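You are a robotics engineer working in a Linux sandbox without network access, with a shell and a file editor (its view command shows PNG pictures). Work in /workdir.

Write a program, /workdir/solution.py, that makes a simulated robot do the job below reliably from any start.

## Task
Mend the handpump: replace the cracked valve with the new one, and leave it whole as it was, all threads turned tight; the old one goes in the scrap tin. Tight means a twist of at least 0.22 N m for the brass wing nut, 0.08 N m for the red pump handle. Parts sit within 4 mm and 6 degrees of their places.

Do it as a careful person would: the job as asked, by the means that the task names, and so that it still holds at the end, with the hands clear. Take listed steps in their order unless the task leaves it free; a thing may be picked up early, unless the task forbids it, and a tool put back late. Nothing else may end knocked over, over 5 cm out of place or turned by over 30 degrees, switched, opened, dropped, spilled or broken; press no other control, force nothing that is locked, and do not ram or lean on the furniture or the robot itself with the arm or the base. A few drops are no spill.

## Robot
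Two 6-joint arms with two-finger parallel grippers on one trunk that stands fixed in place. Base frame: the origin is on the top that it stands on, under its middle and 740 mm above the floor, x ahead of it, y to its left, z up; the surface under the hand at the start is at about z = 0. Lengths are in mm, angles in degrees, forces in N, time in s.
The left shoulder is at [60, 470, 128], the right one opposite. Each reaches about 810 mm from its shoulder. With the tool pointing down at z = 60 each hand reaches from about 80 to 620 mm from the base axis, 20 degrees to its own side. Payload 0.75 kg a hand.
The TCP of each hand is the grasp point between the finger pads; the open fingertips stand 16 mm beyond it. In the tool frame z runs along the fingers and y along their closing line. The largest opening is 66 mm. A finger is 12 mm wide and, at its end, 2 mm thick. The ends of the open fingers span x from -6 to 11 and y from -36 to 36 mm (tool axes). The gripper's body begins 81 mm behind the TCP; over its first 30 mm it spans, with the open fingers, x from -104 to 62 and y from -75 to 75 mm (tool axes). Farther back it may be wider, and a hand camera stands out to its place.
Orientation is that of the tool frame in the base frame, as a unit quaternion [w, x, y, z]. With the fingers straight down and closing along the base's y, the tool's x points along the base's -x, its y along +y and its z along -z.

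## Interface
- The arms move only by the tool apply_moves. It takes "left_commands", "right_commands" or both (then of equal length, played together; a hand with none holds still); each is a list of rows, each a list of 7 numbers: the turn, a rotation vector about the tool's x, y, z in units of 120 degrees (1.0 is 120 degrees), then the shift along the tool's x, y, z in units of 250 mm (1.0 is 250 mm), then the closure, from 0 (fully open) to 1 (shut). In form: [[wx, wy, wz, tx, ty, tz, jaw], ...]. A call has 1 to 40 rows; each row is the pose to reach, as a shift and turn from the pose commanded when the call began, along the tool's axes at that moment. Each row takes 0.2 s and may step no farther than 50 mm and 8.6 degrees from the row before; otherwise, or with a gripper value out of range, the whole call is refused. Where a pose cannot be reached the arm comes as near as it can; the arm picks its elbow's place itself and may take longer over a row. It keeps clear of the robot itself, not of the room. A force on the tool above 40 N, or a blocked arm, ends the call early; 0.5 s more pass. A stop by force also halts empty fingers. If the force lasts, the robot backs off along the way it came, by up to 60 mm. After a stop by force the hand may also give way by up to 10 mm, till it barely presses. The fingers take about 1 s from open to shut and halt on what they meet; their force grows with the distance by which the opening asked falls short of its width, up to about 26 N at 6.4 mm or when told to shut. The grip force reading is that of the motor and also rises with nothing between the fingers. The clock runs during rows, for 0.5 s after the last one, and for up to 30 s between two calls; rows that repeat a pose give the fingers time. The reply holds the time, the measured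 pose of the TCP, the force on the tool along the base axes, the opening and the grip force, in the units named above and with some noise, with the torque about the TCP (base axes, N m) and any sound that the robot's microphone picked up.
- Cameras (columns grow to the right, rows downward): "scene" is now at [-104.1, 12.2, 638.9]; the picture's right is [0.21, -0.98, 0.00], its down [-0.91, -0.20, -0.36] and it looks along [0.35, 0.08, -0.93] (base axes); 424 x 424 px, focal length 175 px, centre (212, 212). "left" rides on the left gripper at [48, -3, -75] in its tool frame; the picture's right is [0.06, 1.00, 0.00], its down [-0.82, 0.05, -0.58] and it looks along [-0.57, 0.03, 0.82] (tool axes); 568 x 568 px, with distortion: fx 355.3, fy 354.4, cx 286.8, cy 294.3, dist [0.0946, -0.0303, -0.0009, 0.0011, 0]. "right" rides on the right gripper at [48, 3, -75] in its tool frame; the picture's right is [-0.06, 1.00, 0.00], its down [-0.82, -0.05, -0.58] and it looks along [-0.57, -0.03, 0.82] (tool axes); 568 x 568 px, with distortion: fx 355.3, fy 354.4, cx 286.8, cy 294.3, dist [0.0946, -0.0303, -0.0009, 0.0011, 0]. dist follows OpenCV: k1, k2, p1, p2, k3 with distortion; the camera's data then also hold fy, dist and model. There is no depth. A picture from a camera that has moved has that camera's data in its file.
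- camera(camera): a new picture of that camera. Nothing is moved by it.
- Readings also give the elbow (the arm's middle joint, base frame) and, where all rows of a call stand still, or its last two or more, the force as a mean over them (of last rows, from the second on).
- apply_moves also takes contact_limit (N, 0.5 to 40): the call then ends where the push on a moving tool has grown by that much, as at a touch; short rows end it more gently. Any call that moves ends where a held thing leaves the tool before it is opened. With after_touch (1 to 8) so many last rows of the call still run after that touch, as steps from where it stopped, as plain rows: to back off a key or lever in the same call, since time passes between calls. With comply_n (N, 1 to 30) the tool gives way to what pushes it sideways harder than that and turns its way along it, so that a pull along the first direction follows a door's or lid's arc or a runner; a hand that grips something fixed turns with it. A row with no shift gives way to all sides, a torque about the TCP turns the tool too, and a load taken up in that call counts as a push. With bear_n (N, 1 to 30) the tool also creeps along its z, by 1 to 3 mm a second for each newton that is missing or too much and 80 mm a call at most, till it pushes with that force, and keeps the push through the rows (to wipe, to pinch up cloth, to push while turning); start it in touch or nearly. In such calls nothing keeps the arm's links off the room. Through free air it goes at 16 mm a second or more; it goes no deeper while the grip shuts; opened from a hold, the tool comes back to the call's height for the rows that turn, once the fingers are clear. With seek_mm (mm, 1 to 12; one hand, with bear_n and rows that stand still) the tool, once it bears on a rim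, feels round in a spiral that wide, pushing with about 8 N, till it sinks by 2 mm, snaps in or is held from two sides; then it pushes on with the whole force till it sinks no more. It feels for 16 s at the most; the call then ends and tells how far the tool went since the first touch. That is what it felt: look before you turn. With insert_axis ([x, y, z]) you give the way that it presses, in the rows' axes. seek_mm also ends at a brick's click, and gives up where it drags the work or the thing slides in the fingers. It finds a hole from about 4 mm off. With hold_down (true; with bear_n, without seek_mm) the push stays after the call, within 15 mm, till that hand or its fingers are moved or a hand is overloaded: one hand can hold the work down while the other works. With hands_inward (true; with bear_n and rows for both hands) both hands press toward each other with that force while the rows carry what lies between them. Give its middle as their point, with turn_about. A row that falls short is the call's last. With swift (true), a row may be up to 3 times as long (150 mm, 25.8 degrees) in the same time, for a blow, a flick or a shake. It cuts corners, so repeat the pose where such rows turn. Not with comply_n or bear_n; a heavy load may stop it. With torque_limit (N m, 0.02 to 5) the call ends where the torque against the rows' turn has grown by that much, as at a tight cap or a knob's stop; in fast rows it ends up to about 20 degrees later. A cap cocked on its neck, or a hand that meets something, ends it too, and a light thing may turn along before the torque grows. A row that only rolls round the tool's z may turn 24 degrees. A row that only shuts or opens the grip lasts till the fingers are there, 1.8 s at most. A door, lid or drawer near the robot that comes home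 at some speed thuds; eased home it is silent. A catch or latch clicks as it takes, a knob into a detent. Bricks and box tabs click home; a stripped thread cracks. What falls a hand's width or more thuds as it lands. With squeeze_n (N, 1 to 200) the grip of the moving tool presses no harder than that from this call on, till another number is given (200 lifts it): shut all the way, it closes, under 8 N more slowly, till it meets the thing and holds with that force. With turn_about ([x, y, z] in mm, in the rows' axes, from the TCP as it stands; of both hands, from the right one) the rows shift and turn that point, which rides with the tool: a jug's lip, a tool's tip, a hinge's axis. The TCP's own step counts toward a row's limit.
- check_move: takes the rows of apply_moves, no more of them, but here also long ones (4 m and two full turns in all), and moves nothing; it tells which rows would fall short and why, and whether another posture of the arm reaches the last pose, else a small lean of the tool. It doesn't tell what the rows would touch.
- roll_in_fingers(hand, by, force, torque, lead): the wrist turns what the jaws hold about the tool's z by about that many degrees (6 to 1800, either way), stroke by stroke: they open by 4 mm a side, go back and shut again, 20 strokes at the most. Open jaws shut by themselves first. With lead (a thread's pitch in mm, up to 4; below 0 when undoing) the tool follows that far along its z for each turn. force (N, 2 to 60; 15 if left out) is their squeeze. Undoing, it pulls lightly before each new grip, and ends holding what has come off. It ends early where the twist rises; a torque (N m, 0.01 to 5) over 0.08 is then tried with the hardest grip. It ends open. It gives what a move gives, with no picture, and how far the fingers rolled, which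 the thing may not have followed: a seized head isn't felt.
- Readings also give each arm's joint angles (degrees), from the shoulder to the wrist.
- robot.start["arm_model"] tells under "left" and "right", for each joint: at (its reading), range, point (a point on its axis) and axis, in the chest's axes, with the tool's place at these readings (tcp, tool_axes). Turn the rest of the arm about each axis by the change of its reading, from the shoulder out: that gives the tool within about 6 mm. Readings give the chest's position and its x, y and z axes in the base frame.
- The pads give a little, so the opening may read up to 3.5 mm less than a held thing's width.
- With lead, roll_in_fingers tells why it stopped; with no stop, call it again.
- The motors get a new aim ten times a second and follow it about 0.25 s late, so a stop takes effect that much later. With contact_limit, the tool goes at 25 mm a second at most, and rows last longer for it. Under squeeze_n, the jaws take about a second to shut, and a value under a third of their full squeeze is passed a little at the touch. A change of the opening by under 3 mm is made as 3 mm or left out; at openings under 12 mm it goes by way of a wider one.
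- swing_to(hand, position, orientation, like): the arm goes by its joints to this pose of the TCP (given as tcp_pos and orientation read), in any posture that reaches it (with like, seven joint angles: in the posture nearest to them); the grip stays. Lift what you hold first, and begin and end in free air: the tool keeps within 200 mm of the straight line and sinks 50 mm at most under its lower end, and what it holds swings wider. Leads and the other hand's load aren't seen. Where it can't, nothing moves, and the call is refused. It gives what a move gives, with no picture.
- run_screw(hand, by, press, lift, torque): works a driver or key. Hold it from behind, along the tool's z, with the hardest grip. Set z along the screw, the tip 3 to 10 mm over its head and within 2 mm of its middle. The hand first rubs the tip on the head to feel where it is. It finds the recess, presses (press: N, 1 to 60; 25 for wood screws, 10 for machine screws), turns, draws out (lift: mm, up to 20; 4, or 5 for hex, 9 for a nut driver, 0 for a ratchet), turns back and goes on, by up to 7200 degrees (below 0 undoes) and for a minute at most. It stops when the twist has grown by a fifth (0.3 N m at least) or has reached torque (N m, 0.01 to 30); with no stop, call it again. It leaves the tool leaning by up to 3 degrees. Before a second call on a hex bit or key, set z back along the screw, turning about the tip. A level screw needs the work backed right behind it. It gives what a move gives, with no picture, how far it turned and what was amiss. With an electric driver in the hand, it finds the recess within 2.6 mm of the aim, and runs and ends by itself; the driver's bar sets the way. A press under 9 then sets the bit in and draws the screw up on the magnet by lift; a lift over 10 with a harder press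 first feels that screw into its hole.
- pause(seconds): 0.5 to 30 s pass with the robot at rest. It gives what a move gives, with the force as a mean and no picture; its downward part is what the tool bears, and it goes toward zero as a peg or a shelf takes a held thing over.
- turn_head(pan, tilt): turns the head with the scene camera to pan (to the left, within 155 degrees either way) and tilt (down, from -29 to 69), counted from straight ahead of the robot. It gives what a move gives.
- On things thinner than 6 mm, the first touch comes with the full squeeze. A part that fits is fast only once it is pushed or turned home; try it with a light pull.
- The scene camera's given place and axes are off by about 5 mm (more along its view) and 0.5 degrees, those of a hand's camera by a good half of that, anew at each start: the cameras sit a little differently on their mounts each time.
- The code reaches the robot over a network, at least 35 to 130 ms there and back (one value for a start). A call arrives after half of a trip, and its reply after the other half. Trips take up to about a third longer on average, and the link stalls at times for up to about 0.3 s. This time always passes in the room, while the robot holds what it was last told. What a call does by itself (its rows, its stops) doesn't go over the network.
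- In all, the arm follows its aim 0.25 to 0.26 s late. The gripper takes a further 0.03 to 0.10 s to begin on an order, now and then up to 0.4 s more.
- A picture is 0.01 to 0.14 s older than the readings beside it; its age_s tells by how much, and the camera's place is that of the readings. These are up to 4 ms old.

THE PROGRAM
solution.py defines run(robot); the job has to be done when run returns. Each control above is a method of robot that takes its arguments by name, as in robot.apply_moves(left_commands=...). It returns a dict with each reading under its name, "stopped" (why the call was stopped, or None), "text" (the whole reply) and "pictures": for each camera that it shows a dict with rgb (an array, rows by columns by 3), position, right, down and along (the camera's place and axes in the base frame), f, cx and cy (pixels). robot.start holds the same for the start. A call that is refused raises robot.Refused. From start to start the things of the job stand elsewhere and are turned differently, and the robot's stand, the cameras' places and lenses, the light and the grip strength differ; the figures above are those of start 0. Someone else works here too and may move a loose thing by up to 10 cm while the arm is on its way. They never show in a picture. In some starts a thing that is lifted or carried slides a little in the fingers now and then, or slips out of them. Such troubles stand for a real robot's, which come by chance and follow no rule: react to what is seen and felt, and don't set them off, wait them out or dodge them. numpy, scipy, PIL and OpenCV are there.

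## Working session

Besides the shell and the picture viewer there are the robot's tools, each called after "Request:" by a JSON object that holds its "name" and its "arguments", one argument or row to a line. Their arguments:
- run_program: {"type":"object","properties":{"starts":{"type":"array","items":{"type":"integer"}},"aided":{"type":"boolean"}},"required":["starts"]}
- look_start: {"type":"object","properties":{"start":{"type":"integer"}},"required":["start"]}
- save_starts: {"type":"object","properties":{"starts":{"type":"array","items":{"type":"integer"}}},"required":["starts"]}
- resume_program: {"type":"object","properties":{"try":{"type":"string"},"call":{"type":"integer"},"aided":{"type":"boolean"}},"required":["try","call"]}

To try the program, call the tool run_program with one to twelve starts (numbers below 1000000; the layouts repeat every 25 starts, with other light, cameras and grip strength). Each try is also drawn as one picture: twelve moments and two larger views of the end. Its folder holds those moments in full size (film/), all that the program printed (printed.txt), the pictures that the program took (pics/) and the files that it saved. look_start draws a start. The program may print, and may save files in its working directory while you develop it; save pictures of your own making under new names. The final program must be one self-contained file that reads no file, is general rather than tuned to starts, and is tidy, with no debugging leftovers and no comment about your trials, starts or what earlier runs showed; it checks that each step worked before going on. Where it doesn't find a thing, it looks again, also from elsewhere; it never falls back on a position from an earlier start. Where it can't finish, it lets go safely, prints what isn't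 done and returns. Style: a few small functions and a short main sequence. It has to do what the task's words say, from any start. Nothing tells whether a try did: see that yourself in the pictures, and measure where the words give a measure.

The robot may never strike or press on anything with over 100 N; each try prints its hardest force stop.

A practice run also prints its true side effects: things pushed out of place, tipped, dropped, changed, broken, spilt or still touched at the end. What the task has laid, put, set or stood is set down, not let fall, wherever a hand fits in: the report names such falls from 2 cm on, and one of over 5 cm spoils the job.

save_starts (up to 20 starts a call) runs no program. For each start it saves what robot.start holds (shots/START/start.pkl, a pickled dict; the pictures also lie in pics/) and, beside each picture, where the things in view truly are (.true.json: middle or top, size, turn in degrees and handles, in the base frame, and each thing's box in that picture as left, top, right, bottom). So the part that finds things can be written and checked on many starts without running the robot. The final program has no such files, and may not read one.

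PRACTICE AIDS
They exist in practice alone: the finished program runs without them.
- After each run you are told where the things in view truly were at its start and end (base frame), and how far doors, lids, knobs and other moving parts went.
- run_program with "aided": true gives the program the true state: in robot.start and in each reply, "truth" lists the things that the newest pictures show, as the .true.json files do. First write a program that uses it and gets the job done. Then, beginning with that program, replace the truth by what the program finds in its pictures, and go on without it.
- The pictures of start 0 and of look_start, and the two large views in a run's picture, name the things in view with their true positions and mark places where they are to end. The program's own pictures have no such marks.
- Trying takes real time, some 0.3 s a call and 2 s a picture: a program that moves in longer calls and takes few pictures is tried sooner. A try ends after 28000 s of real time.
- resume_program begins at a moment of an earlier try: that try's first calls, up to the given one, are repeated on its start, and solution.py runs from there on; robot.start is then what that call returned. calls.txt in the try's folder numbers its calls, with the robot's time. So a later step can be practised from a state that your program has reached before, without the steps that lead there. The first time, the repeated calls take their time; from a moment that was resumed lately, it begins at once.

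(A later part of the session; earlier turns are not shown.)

```bash
cd /workdir; wc -l src/*.py; cat src/a_geometry.py src/b_shapes.py src/c_pictures.py
```

```text
  109 src/a_geometry.py
   83 src/b_shapes.py
  143 src/c_pictures.py
  249 src/d_arm.py
  106 src/e_parts.py
  159 src/f_looking.py
  205 src/g_handling.py
  183 src/h_nuts.py
  183 src/i_job.py
   62 src/z_dev.py
 1482 total
from contextlib import suppress
from dataclasses import dataclass
from functools import lru_cache

import cv2
import numpy as np
from scipy.spatial import ConvexHull

X, Y, Z = np.eye(3)
HOME = np.eye(4)


class Trouble(Exception):
    """A step that could not be done."""


class Slipped(Trouble):
    """What a hand held has left it."""


# ---------------------------------------------------------------- geometry (mm, degrees)

def rot(v):
    return cv2.Rodrigues(np.radians(np.asarray(v, float)))[0]


def rotvec(R):
    if np.trace(R) > 2.9999:
        return np.degrees([R[2, 1] - R[1, 2], R[0, 2] - R[2, 0], R[1, 0] - R[0, 1]]) / 2
    return np.degrees(cv2.Rodrigues(np.ascontiguousarray(R))[0].ravel())


def pose(R=np.eye(3), p=(0, 0, 0)):
    T = np.eye(4)
    T[:3, :3], T[:3, 3] = R, p
    return T


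def frame(axes, p):
    u, _, v = np.linalg.svd(np.transpose(axes))
    return pose(u @ v, p)


def upright(p, angle=0):
    return pose(rot(Z * angle), p)


def inv(T):
    return pose(T[:3, :3].T, -T[:3, :3].T @ T[:3, 3])


def apply(T, points):
    return np.asarray(points, float) @ T[:3, :3].T + T[:3, 3]


def nudge(x):
    """The pose of a rotation vector and a shift."""
    return pose(rot(x[:3]), x[3:])


def gap(A, B):
    """The nudge that takes pose A to pose B, in A's axes."""
    D = inv(A) @ B
    return np.r_[rotvec(D[:3, :3]), D[:3, 3]]


def carry(T):
    """The matrix that takes a nudge of frame T into the axes that T is given in."""
    R = T[:3, :3]
    return np.block([[R, 0 * R], [np.radians(np.cross(T[:3, 3], R.T).T), R]])


def shift(T, d):
    return pose(p=d) @ T


def turn(T, angle, centre):
    """T turned about the vertical through centre."""
    R = rot(Z * angle)
    return pose(R, centre - R @ centre) @ T


def heading(angle):
    return rot(Z * angle) @ X


def yaw(T):
    return np.degrees(np.arctan2(-T[0, 1], T[1, 1]))


def tilt(T):
    return np.degrees(np.arccos(np.clip(T[2, 2], -1, 1)))


def wrap(angle, period=360):
    return (angle + period / 2) % period - period / 2


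def between(A, B, mm, deg):
    g = gap(A, B)
    n = int(max(1, np.ceil(np.linalg.norm(g[3:]) / mm), np.ceil(np.linalg.norm(g[:3]) / deg)))
    return [A @ nudge(g * i / n) for i in range(1, n + 1)]


def tool(p, side, lean, pad=(0, 0, 0)):
    """Tool pose with its point pad at p, the wrist leaning toward the azimuth side."""
    return pose(rot(Z * side) @ rot(Y * lean) @ np.diag([1., -1, -1]), p) @ pose(p=np.negative(pad))


# ---------------------------------------------------------------- shapes

class Solid:
    """A convex body: its faces, and its edges with the two faces that meet at each."""

    def __init__(self, points, colour=""):
        hull = ConvexHull(points)
        self.points, self.colour = hull.points[hull.vertices], colour
        self.planes = np.unique(hull.equations.round(4), axis=0)
        i, k = np.nonzero(hull.neighbors > np.arange(len(hull.neighbors))[:, None])
        faces = hull.equations[np.c_[i, hull.neighbors[i, k]]]
        ends = hull.points[hull.simplices[i[:, None], (k[:, None] + [1, 2]) % 3]]
        flatness = (faces[:, 0, :3] * faces[:, 1, :3]).sum(1)
        edge = flatness < .9999
        self.ends, self.faces, self.sharp = ends[edge], faces[edge], flatness[edge] < .5
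        self.dots = np.vstack([np.linspace(a, b, 2 + int(np.linalg.norm(b - a) / 8)) for a, b in self.ends])

    def distance(self, points):
        return (points @ self.planes[:, :3].T + self.planes[:, 3]).max(1).min()

    def hides(self, eye, points):
        height, rate = self.planes @ np.r_[eye, 1] + .3, (points - eye) @ self.planes[:, :3].T
        meet = -height / np.where(rate == 0, 1e-9, rate)
        enter, leave = np.where(rate < 0, meet, 0).max(1), np.where(rate < 0, 1, meet).min(1)
        return np.maximum(enter, 0) < np.minimum(leave, 1)


def ring(r, z, x=0, y=0, slant=0, n=40):
    return [[x, y, z] + rot(Y * slant) @ heading(360 * i / n) * r for i in range(n)]


def drum(r, low, high, colour="", y=0):
    return Solid([p for z in (low, high) for p in ring(r, z, y=y, n=40 if r > 12 else 24)], colour)


def block(x, y, low, high, colour="", r=0.):
    """A box of half sizes x and y, its edges rounded by r."""
    ball = np.array([rot(Z * a) @ rot(-Y * b) @ X for a in (0, 30, 60, 90) for b in (0, 30, 60, 90)])
    corner = [x - r, y - r, (high - low) / 2 - r] + r * ball
    return Solid(np.vstack([corner * [i, j, k] for i in (-1, 1) for j in (-1, 1) for k in (-1, 1)])
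                 + Z * (low + high) / 2, colour)


def placed(T, shape):
    return [Solid(apply(T, solid.points), solid.colour) for solid in shape]


def box(xs, ys, zs):
    return Solid([[x, y, z] for x in xs for y in ys for z in zs])


@lru_cache
def fingers(width):
    sections = ((18, (-3.5, 10.5), (-.5, 4)), (-48, (-26, 26), (4, 27)))
    return [Solid([[x, s * (width / 2 + y), z] for z, xs, ys in sections for x in xs for y in ys]) for s in (-1, 1)]


HAND = [box((-22, 22), (-75, 75), (-105, -74)), box((35, 62), (-20, 20), (-100, -73)),
        box((-104, -40), (-35, 35), (-150, -93)), box((-35, 35), (-30, 30), (-240, -105))]

# Each part has its origin under its middle. The pump's frame has the studs along y and x away from the robot.
STUD, STUD_TOP, BASE_TOP, COLLAR_TOP, PLATE_TOP, HEAD, PITCH = 60, 156.5, 10.7, 40.5, 147, 24, 1.25
BASE = [block(43.75, 84, 0, BASE_TOP, "green", 2.5), Solid(ring(39.7, BASE_TOP) + ring(36.9, COLLAR_TOP), "green"),
        drum(4, BASE_TOP, STUD_TOP, y=STUD), drum(4, BASE_TOP, STUD_TOP, y=-STUD)]
BENDS = [ring(10.6, z, x, slant=a, n=16) for x, z, a in
         ((-27, 75.2, 90), (-47.6, 75.2, 90), (-59.2, 72.3, 47), (-70.6, 56, 34))]
BARREL = [drum(29, 0, 100, "green")] + [Solid(a + b, "green") for a, b in zip(BENDS, BENDS[1:])]
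PLATE = [block(29, 75, 0, 12, "steel")]
HOLES = [drum(5, 11.9, 12, y=y) for y in (STUD, -STUD)]
PISTON = [drum(23, 0, HEAD), drum(5, HEAD, 150), drum(9, 150, 163, "red"), block(9, 36, 162.5, 177, "red", 4)]
WING = (8.5, 1.3), (12.3, 1.3), (19.5, 12.3), (19.6, 20.3), (17.4, 22.5), (13.3, 21.9), (8.5, 11.7)
NUT = [drum(9, 0, 12, "brass")] + [Solid([[s * r, y, z] for r, z in WING for y in (-1.7, 1.7)], "brass") for s in (-1, 1)]
KNOB = ring(10.8, 5.2) + ring(10.8, 20.2) + ring(10, 21)
VALVE, OLD_VALVE = [drum(27.8, .9, 5.2, "orange"), Solid(KNOB, "brass")], [drum(27.8, .9, 5.2), Solid(KNOB, "patina")]
TIN = [Solid([p for x in (-48, 48) for y in (-48, 48) for z in (29.5, 30) for p in ring(12, z, x, y, n=16)], "steel")]
LEAFLET = [Solid([[x, y, z] for x, z in ((-96, 0), (50, 265), (96, 0)) for y in (-210, 210)])]
VALVE_SEAT, BARREL_SEAT, PLATE_SEAT, PISTON_SEAT = (upright(Z * z) for z in (30, 35, 135, 51))
BODY = BASE + placed(BARREL_SEAT, BARREL[:1])
SHELL = BODY + placed(PLATE_SEAT, [Solid(PLATE[0].points)])
PUMP = SHELL + placed(PISTON_SEAT, PISTON[1:]) + [drum(9, PLATE_TOP, PLATE_TOP + 12, "brass", y) for y in (STUD, -STUD)]

ROBOT = [drum(52, 0, 45), drum(32, 45, 400), *placed(upright([60, 0, 0]), [drum(95, 0, 90, y=y) for y in (470, -470)])]

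# ---------------------------------------------------------------- pictures

# Hue, its spread, and the least and most saturation.
HUES = {"green": (135, 42, .2, 1), "red": (0, 12, .45, 1), "brass": (34, 21, .5, 1), "orange": (24, 13, .5, 1),
        "patina": (120, 35, .13, .45), "wood": (40, 18, .22, .5), "steel": (0, 181, 0, .15)}
NEAR, FAR = (20, 12, 8), (45, 30, 20, 12, 8)  # how many pixels off a fit looks for a colour's edge, step by step


def balance(rgb):
    """Channel gains that give the wooden top, which fills much of this picture, its own colour."""
    hue, purity, value = cv2.split(cv2.cvtColor(rgb.astype(np.float32), cv2.COLOR_RGB2HSV))
    wood = rgb[(hue > 15) & (hue < 75) & (purity > .1) & (purity < .45) & (value > np.median(value))]
    return np.float32([1.12, 1.01, .8] / np.median(wood / wood.mean(1, keepdims=True), 0))


class Picture:
    def __init__(self, data, place, in_front, gains):
        self.place, self.in_front = place, in_front
        self.focus, self.centre = np.array([data["f"], data["fy"]]), np.array([data["cx"], data["cy"]])
        self.dist = np.array(data["dist"], float)
        self.smooth = cv2.GaussianBlur(data["rgb"].astype(np.float32) * gains, (0, 0), .7)
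        hue, purity, value = cv2.split(cv2.cvtColor(self.smooth + 3, cv2.COLOR_RGB2HSV))
        masks = {name: (np.abs(wrap(hue - h)) < spread) & (least <= purity) & (purity <= most)
                 for name, (h, spread, least, most) in HUES.items()}
        for name in ("steel", "wood"):
            masks[name] &= value > .35 * np.median(value)
        self.masks = {name: cv2.GaussianBlur(np.float32(mask), (0, 0), 1.5) for name, mask in masks.items()}

    def pixels(self, T, points):
        """Where the points of a thing at pose T show."""
        p = apply(inv(self.place) @ T, points)
        x, y = np.moveaxis(p[..., :2] / np.maximum(p[..., 2:], 1), -1, 0)
        k1, k2, p1, p2, k3 = self.dist
        r = np.minimum(x * x + y * y, 1.8)
        g = 1 + r * (k1 + r * (k2 + r * k3))
        return np.stack([x * g + 2 * p1 * x * y + p2 * (r + 2 * x * x),
                         y * g + 2 * p2 * x * y + p1 * (r + 2 * y * y)], -1) * self.focus + self.centre

    def blobs(self, colour, height, least, most):
        """Where patches of a colour lie if they are at this height; least and most bound their area in mm²."""
        _, _, stats, middles = cv2.connectedComponentsWithStats(np.uint8(self.masks[colour] > .5))
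        K = np.array([[self.focus[0], 0, self.centre[0]], [0, self.focus[1], self.centre[1]], [0, 0, 1]])
        rays = np.c_[cv2.undistortPoints(middles[:, None], K, self.dist)[:, 0], np.ones(len(middles))] @ self.place[:3, :3].T
        depth = (height - self.place[2, 3]) / rays[:, 2]
        area = stats[:, 4] * (depth / self.focus[0]) ** 2
        return [self.place[:3, 3] + rays[i] * depth[i] for i in np.argsort(-area)
                if i and 0 < depth[i] < 800 and least < area[i] < most]

    def has(self, colour, T, points):
        return cv2.remap(self.masks[colour], np.float32([self.pixels(T, points)]), None, cv2.INTER_LINEAR)[0]

    def cover(self, T, shape):
        """How many more pixels of a shape at pose T have its own colours than not."""
        lead = 0
        for colour in {solid.colour for solid in shape} - {""}:
            inside = np.zeros(self.masks[colour].shape, np.uint8)
            for solid in shape:
                if solid.colour == colour:
                    cv2.fillConvexPoly(inside, cv2.convexHull(np.int32(self.pixels(T, solid.points).clip(-999, 1999).round())), 1)
            lead += cv2.countNonZero(inside) * (2 * cv2.mean(self.masks[colour], inside)[0] - 1)
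        return lead

    def shows(self, T, points, others=()):
        """Which points lie in the picture with none of the (pose, shape) others before them."""
        at = self.pixels(T, points)
        seen = ((at > 4) & (at < len(self.smooth) - 5)).all(1)
        for place, shape in [*self.in_front, *others]:
            eye, there = apply(inv(place), self.place[:3, 3]), apply(inv(place) @ T, points)
            for solid in shape:
                seen[seen] = ~solid.hides(eye, there[seen])
        return seen

    def outline(self, T, shape, others, step=4):
        """Points on a shape's visible edges, their outward normals in the picture and the colour inside."""
        eye, points, normals, colours = apply(inv(T), self.place[:3, 3]), [], [], []
        for solid in shape:
            front = solid.faces @ np.r_[eye, 1] > 0
            rim = front[:, 0] != front[:, 1]
            use = rim | front[:, 0] & solid.sharp
            ends, at = solid.ends[use], self.pixels(T, solid.ends[use])
            length = np.cumsum(np.r_[0, np.linalg.norm(at[:, 1] - at[:, 0], axis=1).clip(1e-3, 600)])
            i, part = np.divmod(np.interp(np.arange(step / 2, length[-1], step), length, range(len(length))), 1)
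            i = i.astype(int)
            along = ends[i, 1] - ends[i, 0]
            p = ends[i, 0] + along * part[:, None]
            normal = (self.pixels(T, p + along * .01) - self.pixels(T, p))[:, ::-1] * [1, -1]
            outward = (normal * (self.pixels(T, p) - self.pixels(T, solid.points.mean(0)))).sum(1)
            points.append(p)
            normals.append(normal * (np.sign(outward) / (np.linalg.norm(normal, axis=1) + 1e-12))[:, None])
            colours.append(np.where(rim[use][i], solid.colour, ""))
        points, normals, colours = map(np.concatenate, (points, normals, colours))
        seen = self.shows(T, points, [(T, shape), *others])
        return points[seen], normals[seen], colours[seen]

    def edges(self, at, normals, reach, colours=None):
        """How far along each normal the picture has an edge (given colours: where that colour ends)."""
        steps = np.arange(-reach - 1, reach + 1.1, .5 if colours is None else 1)
        line = at[:, None] + normals[:, None] * steps[:, None]

        def sample(image, rows):
            return sum(cv2.remap(image, np.float32(line + k * normals[:, None, ::-1] * [1, -1])[rows], None,
                                 cv2.INTER_LINEAR, borderMode=cv2.BORDER_REPLICATE) for k in (-1.5, 0, 1.5)) / 3

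        if colours is None:
            profile = sample(self.smooth, slice(None))
            slope = np.linalg.norm(profile[:, 2:] - profile[:, :-2], axis=2)
        else:
            slope = np.zeros((len(at), len(steps) - 2))
            for colour in set(colours) - {""}:
                profile = sample(self.masks[colour], colours == colour)
                slope[colours == colour] = 25 * (profile[:, :-2] - profile[:, 2:]).clip(0)
        before, middle, after, steps = slope[:, :-2], slope[:, 1:-1], slope[:, 2:], steps[2:-2]
        peak = middle * (middle >= after) * (middle > before)
        best = np.arange(len(at)), np.argmax(np.sqrt(peak) * np.exp(-.75 * (steps / reach) ** 2), 1)
        fine = (before - after)[best] / np.minimum((before + after - 2 * middle)[best], -1e-6) / 2
        return np.where(peak[best] > 4, steps[best[1]] + fine * (steps[1] - steps[0]), np.nan)

    def fit(self, T, shape, doubt, others=(), rough=()):
        """Lay a shape on its edges, starting at pose T, which may be off by doubt (a nudge or its covariance).

        Gives the pose, the share of the shape's edges that were found, and the covariance that they alone leave."""
        start, prior = T, np.linalg.inv(doubt if np.ndim(doubt) == 2 else np.diag(np.square(doubt)))
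        for i, reach in enumerate([*rough, 6, 4, 3, 2, 2]):
            points, normals, colours = self.outline(T, shape, others)
            if len(points) < 10:
                return start, 0, None
            at, step = self.pixels(T, points), np.zeros(6)
            miss = np.nan_to_num(self.edges(at, normals, reach, colours if i < len(rough) else None), nan=1e3)
            J = np.stack([((self.pixels(T @ nudge(e), points) - at) * normals).sum(1) * 1e3 for e in np.eye(6) * 1e-3], 1)
            for k in range(6):
                weight = 1 / (1 + ((miss - J @ step) / (reach / min(k + 1, 4))) ** 2) ** 2 / (2 + reach ** 2 / 4)
                firm = J.T @ (J * weight[:, None])
                step = np.linalg.solve(firm + prior, J.T @ (weight * miss) - prior @ gap(start, T))
            T = T @ nudge(step)
        return T, (np.abs(miss - J @ step) < 1).sum() / max(len(miss), 30), np.linalg.inv(firm + 1e-6 * np.eye(6))

    def spot(self, guesses, shape, doubt, others=(), rough=NEAR):
        """The best fit that starts from one of the guesses that lie best on the shape's colours."""
        best = sorted(guesses, key=lambda T: -self.cover(T, shape))[:3] if len(guesses) > 3 else guesses
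        return max((self.fit(T, shape, doubt, others, r) for T in best for r in ((), rough)),
                   key=lambda found: found[1], default=(HOME, 0, None))
```

```bash
cd /workdir; cat src/d_arm.py src/e_parts.py src/f_looking.py
```

```text
# ---------------------------------------------------------------- the arm

HIGH = 262  # the height at which a hand clears the whole pump


class Arm:
    """One arm, in the pump's frame. Its readings are off, so it learns their error from pictures of the pump."""

    JOINTS = [0, 1, 3, 4, 5, 6]
    DOUBT = np.array([[.01, .3, .3, 2.3, 1.5, 2],        # joint offsets
                      [.001, .03, .08, .25, .25, .001],  # joint flex for each N m
                      [.25, .25, .25, 2.5, 2.5, 2.5],    # the camera on its mount
                      [.3, .3, 10, 30, 30, 1.5]])        # the pump on the top
    SAG = np.array([0, .35, .7, .5, .1, 0])              # degrees by which a joint trails its command, at first guess
    SOFT = np.array([0, -.11, -.2, -.6, -.6, 0])         # degrees that a joint gives way for each N m
    WAIST, STRAIGHT, REACH = 75.5, 12, 592               # the limits of the first joint, the elbow and the reach
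    LEAST, MOST = np.array([[-60, -100, 20, -150, 14, -168], [74.5, 65, 172, 150, 123, 168]])  # angles that work well
    NOISE = carry(upright(Z * 110)) @ np.diag([.01, .01, .01, .05, .05, .05]) @ carry(upright(Z * 110)).T
    reply = None  # the newest readings, of both arms

    def __init__(self, robot, name):
        self.robot, self.name, Arm.reply = robot, name, robot.start
        model, camera = robot.start["arm_model"][name], robot.start["pictures"][name]
        chest = np.array(robot.start["chest position"])
        self.at, self.point, self.axis = (np.array(model[k], float)[self.JOINTS] for k in ("at", "point", "axis"))
        self.point += chest
        self.axis /= np.linalg.norm(self.axis, axis=1)[:, None]
        self.rest = frame(model["tool_axes"], model["tcp"] + chest)
        self.mount = inv(self.read()) @ frame([camera[k] for k in ("right", "down", "along")], camera["position"])
        self.load, self.held, self.narrowest = None, None, 0
        self.pump, self.error, self.sightings, self.gains = HOME, np.zeros((4, 6)), [], None
        self.covariance = np.diag(self.DOUBT.ravel() ** 2)
        self.command, self.jaw, self.sag, self.way = self.read(), 0., self.SAG, np.zeros(6)

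    def get(self, reading):
        return self.reply[f"{self.name}_{reading}"]

    def read(self):
        w, *v = self.get("orientation")
        angle = 2 * np.degrees(np.arctan2(np.linalg.norm(v), w))
        return pose(rot(np.array(v) / np.linalg.norm(v) * angle), self.get("tcp_pos"))

    def joints(self):
        return self.solve(self.read(), np.array(self.get("joint angles"))[self.JOINTS])

    def chain(self, q):
        """Each joint's axis and place, and the tool's pose, in the base frame."""
        T, axes, points = HOME, [], []
        for point, axis, angle in zip(self.point, self.axis, q - self.at):
            R = rot(axis * angle)
            T = T @ pose(R, point - R @ point)
            axes.append(T[:3, :3] @ axis)
            points.append(apply(T, point))
        return np.array(axes), np.array(points), T @ self.rest

    def solve(self, goal, q):
        for _ in range(40):
            axes, points, T = self.chain(q)
            miss = np.r_[3 * rotvec(goal[:3, :3] @ T[:3, :3].T), goal[:3, 3] - T[:3, 3]]
            if np.abs(miss).max() < .01:
                break
            J = np.c_[3 * axes, np.radians(np.cross(axes, T[:3, 3] - points))].T
            step = np.linalg.solve(J.T @ J + 1e-3 * np.eye(6), J.T @ miss)
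            q = q + step / max(1, np.abs(step).max() / 20)
            q[2] = max(q[2], self.STRAIGHT)
        return q

    def weight(self, q):
        """Rough torque of the arm's own weight on each joint, N m."""
        axes, points, T = self.chain(q)
        masses = (.8, points[1:3].mean(0), 1), (.7, points[3], 2), (.3, points[4], 4), (.8, apply(T, [-10, 0, -110]), 5)
        return sum((np.cross(c - points, -9.81e-3 * m * Z) * axes).sum(1) * (np.arange(6) <= j) for m, c, j in masses)

    def bend(self, q):
        return self.error[0] + self.error[1] * self.weight(q)

    def origin(self):
        return self.pump @ nudge(self.error[3])

    def here(self):
        q = self.joints()
        return inv(self.origin()) @ self.chain(q + self.bend(q))[2]

    def aim(self, goal, q):
        """Joint readings at which the tool truly stands at goal."""
        true = self.solve(self.origin() @ goal, q)
        return true - self.bend(true - self.bend(true))

    def camera(self, q):
        """The camera's pose at joint readings q, and how each error moves what it sees."""
        axes, points, T = self.chain(q + self.bend(q))
        place = inv(self.origin()) @ T @ self.mount @ nudge(self.error[2])
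        twists = carry(inv(self.origin())) @ np.c_[axes, np.radians(np.cross(points, axes))].T
        return place, np.c_[twists, twists * self.weight(q), carry(place), -np.eye(6)]

    def hand(self):
        return self.here(), fingers(self.get("grip_width"))

    def picture(self):
        data = self.robot.camera(camera=self.name)["pictures"][self.name]
        if self.gains is None:
            self.gains = balance(data["rgb"])
        return Picture(data, self.camera(self.joints())[0], [self.hand()], self.gains)

    def learn(self, picture, shape, others=()):
        """Correct the arm's error by a picture, just taken, of pump parts that are in their places."""
        J = self.camera(self.joints())[1]
        T, share, doubt = picture.spot([HOME], shape, J @ self.covariance @ J.T + 16 * self.NOISE, others, FAR)
        note("learn", self.name, share, gap(upright(Z * 110), T @ upright(Z * 110)))  # dev
        if share > .65:
            self.correct(picture, T, HOME, doubt)
        return share > .65

    def correct(self, picture, seen, true, doubt):
        """Take in that the picture shows a thing at the pose seen which truly is at true, give or take doubt."""
        q, doubt = self.joints(), carry(true) @ doubt @ carry(true).T + self.NOISE
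        self.sightings.append((q, inv(picture.place) @ seen @ inv(true), np.linalg.inv(doubt)))
        for _ in range(3):
            H = np.diag(self.DOUBT.ravel() ** -2)
            slope = H @ self.error.ravel()
            for readings, pump, trust in self.sightings:
                place, J = self.camera(readings)
                H, slope = H + J.T @ trust @ J, slope + J.T @ trust @ gap(HOME, place @ pump)
            self.error = self.error - np.linalg.solve(H, slope).reshape(4, 6)
        self.covariance = np.linalg.inv(H)
        picture.place, picture.in_front = self.camera(q)[0], [self.hand()]

    def rows(self, poses):
        return {self.name + "_commands": [[*map(float, gap(self.command, T) / np.repeat([120, 250], 3)), self.jaw] for T in poses]}

    def send(self, poses, **options):
        """Command these poses, one a row; tells why the call ended early, if it did."""
        for i in range(0, len(poses), 40):
            part = poses[i:i + 40]
            Arm.reply = self.robot.apply_moves(**self.rows(part), **options)
            self.command = part[-1]
            why = self.reply["stopped"] or next((key for key in self.reply if "out of reach" in key), None)
            if why:
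                note("STOP", why[:110], S(self), tru(self.load.name, self.here()[:3, 3]) if self.load else "")  # dev
                self.command = self.read()
                return why

    def has_lost(self):
        return self.load and self.get("grip_width") < self.narrowest

    def lead(self, q):
        """The command that brings the joints to q, against their sag and their friction."""
        weight = self.weight(q)
        led = q + self.sag + self.SOFT * weight + self.way * [.3, .09 * max(weight[1], 2), .45, .2, .12, .3]
        led[0] = min(led[0], self.WAIST + 1)
        return self.chain(led)[2]

    def follow(self, path, **options):
        """Go through the true poses of path; tells why that ended early, if it did."""
        q, poses = self.joints(), [self.command]
        for T in path:
            last, q = q, self.aim(T, q)
            self.way = np.where(np.abs(q - last) > .06, np.sign(q - last), self.way)
            poses += between(poses[-1], self.lead(q), 45, 8.5)
        why = self.send(poses[1:], **options)
        if self.has_lost():
            raise Slipped(f"the {self.load.name} slipped from the {self.name} hand")
        if why and ("force on the tool" in why or "blocked" in why):
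            raise Trouble(f"the {self.name} hand met something")
        if why and "left the tool" in why and len(path) > 1:
            passed = np.argmin([np.linalg.norm(gap(self.here(), T)) for T in path[:-1]])
            return self.follow(path[passed + 1:], **options)
        return why

    def move(self, *goals, mm=30, deg=7):
        path = [self.here()]
        for goal in goals:
            path += between(path[-1], goal, mm, deg)
        self.follow(path[1:])

    def misses(self, goal):
        return np.linalg.norm(gap(goal, self.here()).reshape(2, 3), axis=1).max()

    def settle(self, goal, within=1.3, tries=5):
        """Learn the sag here, in free air, till the tool stands at goal."""
        for i in range(tries):
            if np.linalg.norm(self.get("force")) > 20:
                raise Trouble(f"the {self.name} hand leans on something")
            q = self.joints()
            if self.misses(goal) > 22:  # more than sag: a stop has left the command elsewhere than was thought
                self.sag = self.SAG
                self.command = self.lead(q)
            else:
                self.sag = np.clip(self.sag + (self.aim(goal, q) - q) * (.6 if i else .9), -4, 4)
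            if self.misses(goal) < within:
                break
            self.follow([goal])

    def grip(self, width):
        self.jaw = float(np.clip(1 - width / 66, 0, 1))
        self.send([self.command])
        return self.get("grip_width")

    def wrist(self, T):
        """Where the wrist stands from the shoulder with the tool at T."""
        return apply(self.origin() @ T, apply(inv(self.rest), self.point[4])) - self.point[1]

    def posture(self, T):
        return self.aim(T, np.array([50., -10, 110, 0, 70, -70]))

    def reaches(self, T):
        """Whether T suits the joints. The roll keeps to half a turn, so that the short way to a pose is always open."""
        wrist = self.wrist(T)
        if abs(wrap(yaw(T) + 120 * np.sign(self.point[0, 1]))) > 91 or wrist[0] < 0 or np.linalg.norm(wrist) > self.REACH + 10:
            return False
        q = self.posture(T)
        return np.all((self.LEAST < q) & (q < self.MOST))

    def may_go(self, T):
        """Whether the robot itself finds the way down to T clear of its body."""
        poses = [self.chain(self.aim(G, self.joints()))[2] for G in (self.over(T, HIGH), T)]
        return self.reaches(T) and "every row is in reach" in self.robot.check_move(**self.rows(poses))["text"]

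    def over(self, T, height):
        """T raised toward height, as far as the arm reaches."""
        x, y, z = self.wrist(T)
        return shift(T, Z * max(min(height - T[2, 3], np.sqrt(max(self.REACH ** 2 - x * x - y * y, 0)) - z), 0))

    def rise(self, height=HIGH):
        top = self.over(self.here(), height)
        if top[2, 3] > self.here()[2, 3] + 5:
            self.move(top, mm=9 if self.load else 15)

    def travel(self, goal, height=HIGH):
        """Go up to height, across, and down to goal."""
        path = [self.over(T, height) for T in between(self.here(), goal, 20 if self.load else 30, 7)]
        self.rise(height)
        self.follow(path)
        if path[-1][2, 3] > goal[2, 3] + 100 or self.misses(path[-1]) > 18:
            self.settle(path[-1], 3, 2)
        if path[-1][2, 3] > goal[2, 3]:
            self.move(goal, mm=20)
        if self.misses(goal) > 35:
            raise Trouble(f"the {self.name} arm was held up")

    def view(self, target, side, lean, distance):
        """The tool pose at which the camera has target in the middle of its picture."""
        return tool(target, side, lean, apply(self.mount, Z * distance))

    def look(self, *view):
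        self.move(self.view(*view))
        return self.picture()



# ---------------------------------------------------------------- the things on the top

@dataclass(eq=False)
class Hold:
    """A tool pose in a part's frame, the part's width there give or take play, and a mark against choosing it."""
    pose: np.ndarray
    width: float
    play: float = 3
    mark: float = 0


class Part:
    """A loose thing: its last known pose, its seat among the pump parts around, and the ways it can rest on the top.

    It looks the same after a turn by period. The job needs one of its holds; spare ones serve to bring it in reach."""

    def __init__(self, name, shape, period, seat=HOME, around=BASE, holds=(), spare=(), fallen=(), opening=52, more=()):
        self.name, self.shape, self.period, self.rests = name, shape, period, [HOME, *fallen]
        self.seat, self.pose, self.around, self.gap = seat, seat, around, 0
        self.holds, self.spare, self.missed, self.opening = list(holds), list(spare), [], opening
        self.dots = np.vstack([solid.dots for solid in shape])
        self.bulk = Solid(np.vstack([solid.points for solid in [*shape, *more]]))

    def over_seat(self, T):
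        return np.linalg.norm((T - self.seat)[:2, 3]) < 10 and T[2, 3] > self.seat[2, 3] - 6 and tilt(T) < 20

    def in_seat(self, T):
        return np.all(np.abs(T - self.seat)[:3, 3] < [7, 7, 2.5]) and tilt(T) < 4


def clearance(T, opening, dots):
    """How far the open hand at T stays from the dots."""
    near = apply(inv(T), dots)
    return min(solid.distance(near) for solid in HAND + fingers(opening))


def lying(shape, *angles):
    """The poses in which a fallen part rests along x, for these angles of tipping and rolling."""
    poses = [pose(rot(Y * tip) @ rot(Z * roll)) for tip, roll in angles]
    return [shift(T, -Z * min(apply(T, solid.points)[:, 2].min() for solid in shape)) for T in poses]


def holds_across(rests, height, *width):
    """Holds on a fallen part at this height of its axis, with the fingertips staying just above the top."""
    return [Hold(inv(rest) @ tool(point, side, lean, (3.5, 0, max(8, 17.5 - point[2]))), *width)
            for rest in rests for point in apply(rest, [Z * height]) for side in (0, 180) for lean in (-42, -20, 0, 20, 45)]


def holds_around(height, leans, pad, width):
    return [Hold(tool(Z * height, side, lean, pad), width) for side in range(0, 360, 10) for lean in leans]


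def knob_holds(*leans):
    return holds_around(14, leans, (3.5, 0, 11), 20.5)


def nut_hold(side):
    """The hold on a nut from this side, near a multiple of 90 degrees from its wings: by the wing tips or by the hub."""
    if round(side / 90) % 2:
        return Hold(tool(Z * 15.5, side, 48, (3, 0, 8)), 38.8, mark=10)
    return Hold(tool(Z * 10.5, side, 48, (3.5, 0, 11)), 16.8)


def wing_hold(side):
    """Like the hold on the hub, but with the fingers lying flat above it, on the wings alone."""
    side = round(side / 180) * 180
    return Hold(tool(Z * 15.5 - 17.5 * heading(side), side, 70, (8.5, 0, 16)), 2, 4)


def handle_hold(side):
    return Hold(tool(Z * 169, side, 55, (3.5, 0, 6)), 17.2, mark=abs(wrap(side - 90, 180)) / 3)


def wing_nut(name, y):
    from_above = [Hold(tool(Z * 15.5, side, lean, (3, 0, 10)), 38.8) for side in (90, 270) for lean in (-25, 0, 25)]
    fallen = lying(NUT, (90, 68), (90, -68), (90, 90), (123, 90))
    return Part(f"{name} wing nut", NUT, 180, upright([0, y, PLATE_TOP], 90), SHELL,
                [nut_hold(side) for side in (0, 90, 180, 270)], from_above + holds_across(fallen, 15.5, 37.5, 4), fallen)


def barrel():
    spout, fallen = np.vstack([solid.dots for solid in BARREL[1:]]), lying(BARREL, (90, 105), (90, -105))
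    spare = holds_around(91, (-20, 21, 42), (3.5, 0, 8), 57) + holds_across(fallen, 46, 57)
    return Part("barrel", BARREL, 360, BARREL_SEAT, BASE, [Hold(tool(Z * 91, 55, 21, (3.5, 0, 8)), 57)],
                [hold for hold in spare if clearance(hold.pose, 66, spout) > 0], fallen, 66)


class Bench:
    """The arms, and what is known to stand on the top."""

    def __init__(self, left, right):
        self.arms, self.nuts = (left, right), {"left": wing_nut("left", STUD), "right": wing_nut("right", -STUD)}
        self.piston = Part("piston", PISTON, 180, PISTON_SEAT, SHELL,
                           [handle_hold(side + skew) for side in (90, -90) for skew in (0, 25, -25)],
                           opening=60, more=[drum(80, HEAD, HEAD + 12)])
        self.plate, self.barrel = Part("plate", PLATE + HOLES, 180, PLATE_SEAT, BODY), barrel()
        self.old, self.new = (Part(name, shape, 1, VALVE_SEAT, BASE, knob_holds(27), knob_holds(0, 42, 47, 56), opening=40)
                              for name, shape in (("cracked valve", OLD_VALVE), ("new valve", VALVE)))
        self.tin = Part("scrap tin", TIN, 90, more=[drum(60, 0, 1)])
        self.parts = [*self.nuts.values(), self.piston, self.barrel, self.old, self.new, self.tin]
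        self.fixed, self.leaflet, self.clutter = BASE + placed(inv(left.origin()), ROBOT), None, np.zeros((0, 3))

    def dots(self, but):
        return np.vstack([self.clutter, *(solid.dots for solid in self.fixed),
                          *(apply(part.pose, part.bulk.dots) for part in self.parts if part is not but)])
# ---------------------------------------------------------------- looking

REST = {"left": tool((0, 250, 300), 45, 10), "right": tool((170, -480, 300), -60, 10)}

# Views of the pump: side, lean, distance and the height looked at.
VIEWS = {"left": [(50, 15, 320, 130), (90, 45, 300, 80), (90, 55, 210, 80), (70, 35, 240, 130), (70, 15, 210, 130),
                  (10, 0, 260, 130), (-20, 15, 190, 130)],
         "right": [(-55, 10, 320, 130), (-85, 45, 260, 130), (-70, 55, 220, 80), (-40, 55, 260, 80),
                   (-55, 20, 210, 130), (-25, 15, 210, 130)]}

# High views of the top: the point looked at, side and lean.
LOOKOUTS = {"left": [((-40, 160, 0), 30, -10), ((130, -20, 0), 70, -18), ((-70, 40, 0), 60, -5), ((60, 200, 0), 70, -15),
                     ((-110, 220, 0), 0, -5), ((130, -150, 0), 110, 0)],
            "right": [((-40, -290, 0), -25, -10), ((140, -160, 0), -60, -15), ((260, -330, 0), -110, -15),
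                      ((-70, -260, 0), -50, 0), ((0, -380, 0), -10, -15)]}


def rest(arm):
    if arm.misses(REST[arm.name]) > 40:
        arm.travel(REST[arm.name])


def make_way(arm, bench):
    for other in bench.arms:
        if other is not arm:
            rest(other)


def find_pump(arm):
    """Look over the middle of the top for the red handle on its green body."""
    for target in ([160, 60, 130], [200, 140, 130], [200, -40, 130], [300, 60, 130]):
        picture = arm.look(target, 50, 10, 380)
        guesses = [upright(p * [1, 1, 0], a) for p in picture.blobs("red", 220, 400, 4000) for a in range(-90, 90, 10)]
        T, share, doubt = picture.spot(guesses, PUMP, [3, 3, 10, 15, 15, 15], rough=FAR)
        note("find_pump", len(guesses), share, P(T))  # dev
        if share > .65:
            arm.pump = upright(T[:3, 3] * [1, 1, 0], yaw(T))
            return arm.correct(picture, T, HOME, doubt)
    raise Trouble("the pump was not found")


def calibrate(arm):
    seen = sum(arm.learn(arm.look(Z * height, *view), PUMP) for *view, height in VIEWS[arm.name])
    note("calibrated", arm.name, seen, arm.error.ravel(), P(arm.origin()))  # dev
    if seen < 4:
        raise Trouble(f"the {arm.name} hand cannot see the pump well enough")


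def spread(T, doubt):
    """The covariance, in T's axes, of turns and shifts that are in doubt along the pump's axes."""
    axes = carry(pose(T[:3, :3].T))
    return axes @ np.diag(np.square(doubt)) @ axes.T


def levelled(T):
    return upright(T[:3, 3], yaw(T)) if tilt(T) < 8 else T


def locate(picture, part, expected, doubt, others=()):
    """The pose of a part that should be about where expected, if the picture shows it. Nuts and handle may have spun."""
    search = part.shape, spread(expected, doubt), [*others, (HOME, part.around)]
    T, share, _ = picture.spot([expected], *search)
    spins = [expected @ upright(Z * up, a) for a in range(0, 180, 10) for up in (0, -2, 2) if part.period == 180]
    for guesses in spins, *([shift(expected, d)] for d in np.r_[np.eye(3), -np.eye(3)] * doubt[3:] * 3):
        if share < .8:
            other, its_share, _ = picture.spot(guesses, *search)
            if its_share > share + .06:
                T, share = other, its_share
    note("see", part.name, share, gap(expected, T), P(T), tru(part.name, T[:3, 3]))  # dev
    spun = yaw(inv(expected) @ T)
    return T @ upright([0, 0, 0], wrap(spun, part.period) - spun) if share > .5 else None


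def see(arm, part, others=(), doubt=(1, 1, 15, 4, 4, 1)):
    """Measure a part that should be about where it was; tells whether it is there."""
    T = locate(arm.picture(), part, part.pose, doubt, others)
    if T is not None:
        part.pose = levelled(T)
    return T is not None


def guesses(picture, bench, part):
    """For each patch of the part's colour and each way of resting there: its poses, turned all round, and what hides it."""
    solid = max((solid for solid in part.shape if solid.colour), key=lambda solid: np.ptp(solid.points, axis=0)[:2].prod())
    area = np.sort(np.ptp(solid.points, axis=0))[1:].prod()
    known = [(other.pose, other.shape) for other in bench.parts if other is not part]
    for level in {0, BASE_TOP, part.seat[2, 3]}:
        for rest in part.rests:
            middle = apply(rest, solid.points.mean(0))
            for blob in picture.blobs(solid.colour, level + middle[2], area / 5, area * 4)[:6]:
                if (level == 0 or np.linalg.norm(blob[:2]) < 85) and picture.shows(HOME, blob[None], known):
                    poses = [upright(blob, a) @ shift(rest, -middle) for a in range(0, 360 if tilt(rest) else part.period, 15)]
                    yield poses, part.around if level > BASE_TOP else BASE


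def recognise(picture, bench, part):
    """Look for a part all over a picture, upright or fallen; tells whether it was found."""
    best = 0
    for poses, around in guesses(picture, bench, part):
        T, share, _ = picture.spot(poses, part.shape, spread(poses[0], [2, 2, 15, 15, 15, 2]), [(HOME, around)], FAR)
        note("spot", part.name, share, picture.cover(T, part.shape), picture.shows(T, part.dots).mean(), P(T), tru(part.name, T[:3, 3]))  # dev
        possible = part.over_seat(T) or min(solid.distance(apply(T, part.dots)) for solid in BASE[:2]) > -4
        if possible and share > .65 and picture.cover(T, part.shape) > best and picture.shows(T, part.dots).mean() > .65:
            best, part.pose = picture.cover(T, part.shape), levelled(T)
    return best > 0


def look_out(arm, lookout):
    arm.travel(arm.view(*lookout, 390))
    return arm.picture()


def find(arm, bench, part):
    """Look for a part from high up: first with this hand and near where it was, then all over the top."""
    views = [(hand, lookout) for hand in bench.arms for lookout in LOOKOUTS[hand.name]]
    for hand, lookout in sorted(views, key=lambda v: np.linalg.norm(v[1][0] - part.pose[:3, 3]) + 200 * (v[0] is not arm)):
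        make_way(hand, bench)
        if recognise(look_out(hand, lookout), bench, part):
            note("found", part.name, P(part.pose), tru(part.name, part.pose[:3, 3]))  # dev
            return make_way(arm, bench)
    raise Trouble(f"the {part.name} was not found")


def chart(bench, pictures):
    """Note where most pictures show neither the bare top nor a known thing, and lay the leaflet's foot into that."""
    grid = np.moveaxis(np.mgrid[-200:480:8., -520:480:8., 0:1][..., 0], 0, -1)
    top, known = grid.reshape(-1, 3), [(HOME, bench.fixed), *((part.pose, [part.bulk]) for part in bench.parts)]
    votes = sum((picture.has("wood", HOME, top) - .5) * picture.shows(HOME, top, known) for picture in pictures)
    bare = np.sign(votes).reshape(grid.shape[:2])
    bare *= cv2.erode(np.abs(bare), None)
    rim = (bare < 0) & (cv2.dilate(bare, None) > 0)
    bench.clutter = np.vstack([grid[rim] + Z * z for z in (5, 35)])

    def best_at(angle):
        near = (grid[:71, :71] - grid[35, 35]) @ rot(Z * angle)
        outside = (np.abs(near) - LEAFLET[0].points.max(0))[..., :2].max(2)
        match = cv2.filter2D(bare, -1, np.sign(outside) * (np.abs(outside) < 24) * (near[..., 0] < 30), borderType=0)
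        return match.max(), upright(top[match.argmax()], angle)

    bench.leaflet = placed(max(map(best_at, range(-40, 41, 2)), key=lambda fit: fit[0])[1], LEAFLET)[0]
    note("leaflet", bench.leaflet.points.round().tolist())  # dev


def survey(left, right):
    """Learn where the pump, the new valve and the tin are, and how each arm errs."""
    find_pump(left)
    pictures = {}
    for arm in (left, right):
        calibrate(arm)
        pictures[arm] = [look_out(arm, lookout) for lookout in LOOKOUTS[arm.name]]
        rest(arm)
        right.pump = right.pump if arm is right else left.origin()
    bench = Bench(left, right)
    for arm, part in ((left, bench.new), (right, bench.tin)):
        if not any(recognise(picture, bench, part) for picture in pictures[arm]):
            find(arm, bench, part)
    chart(bench, pictures[left] + pictures[right])
    return bench
```

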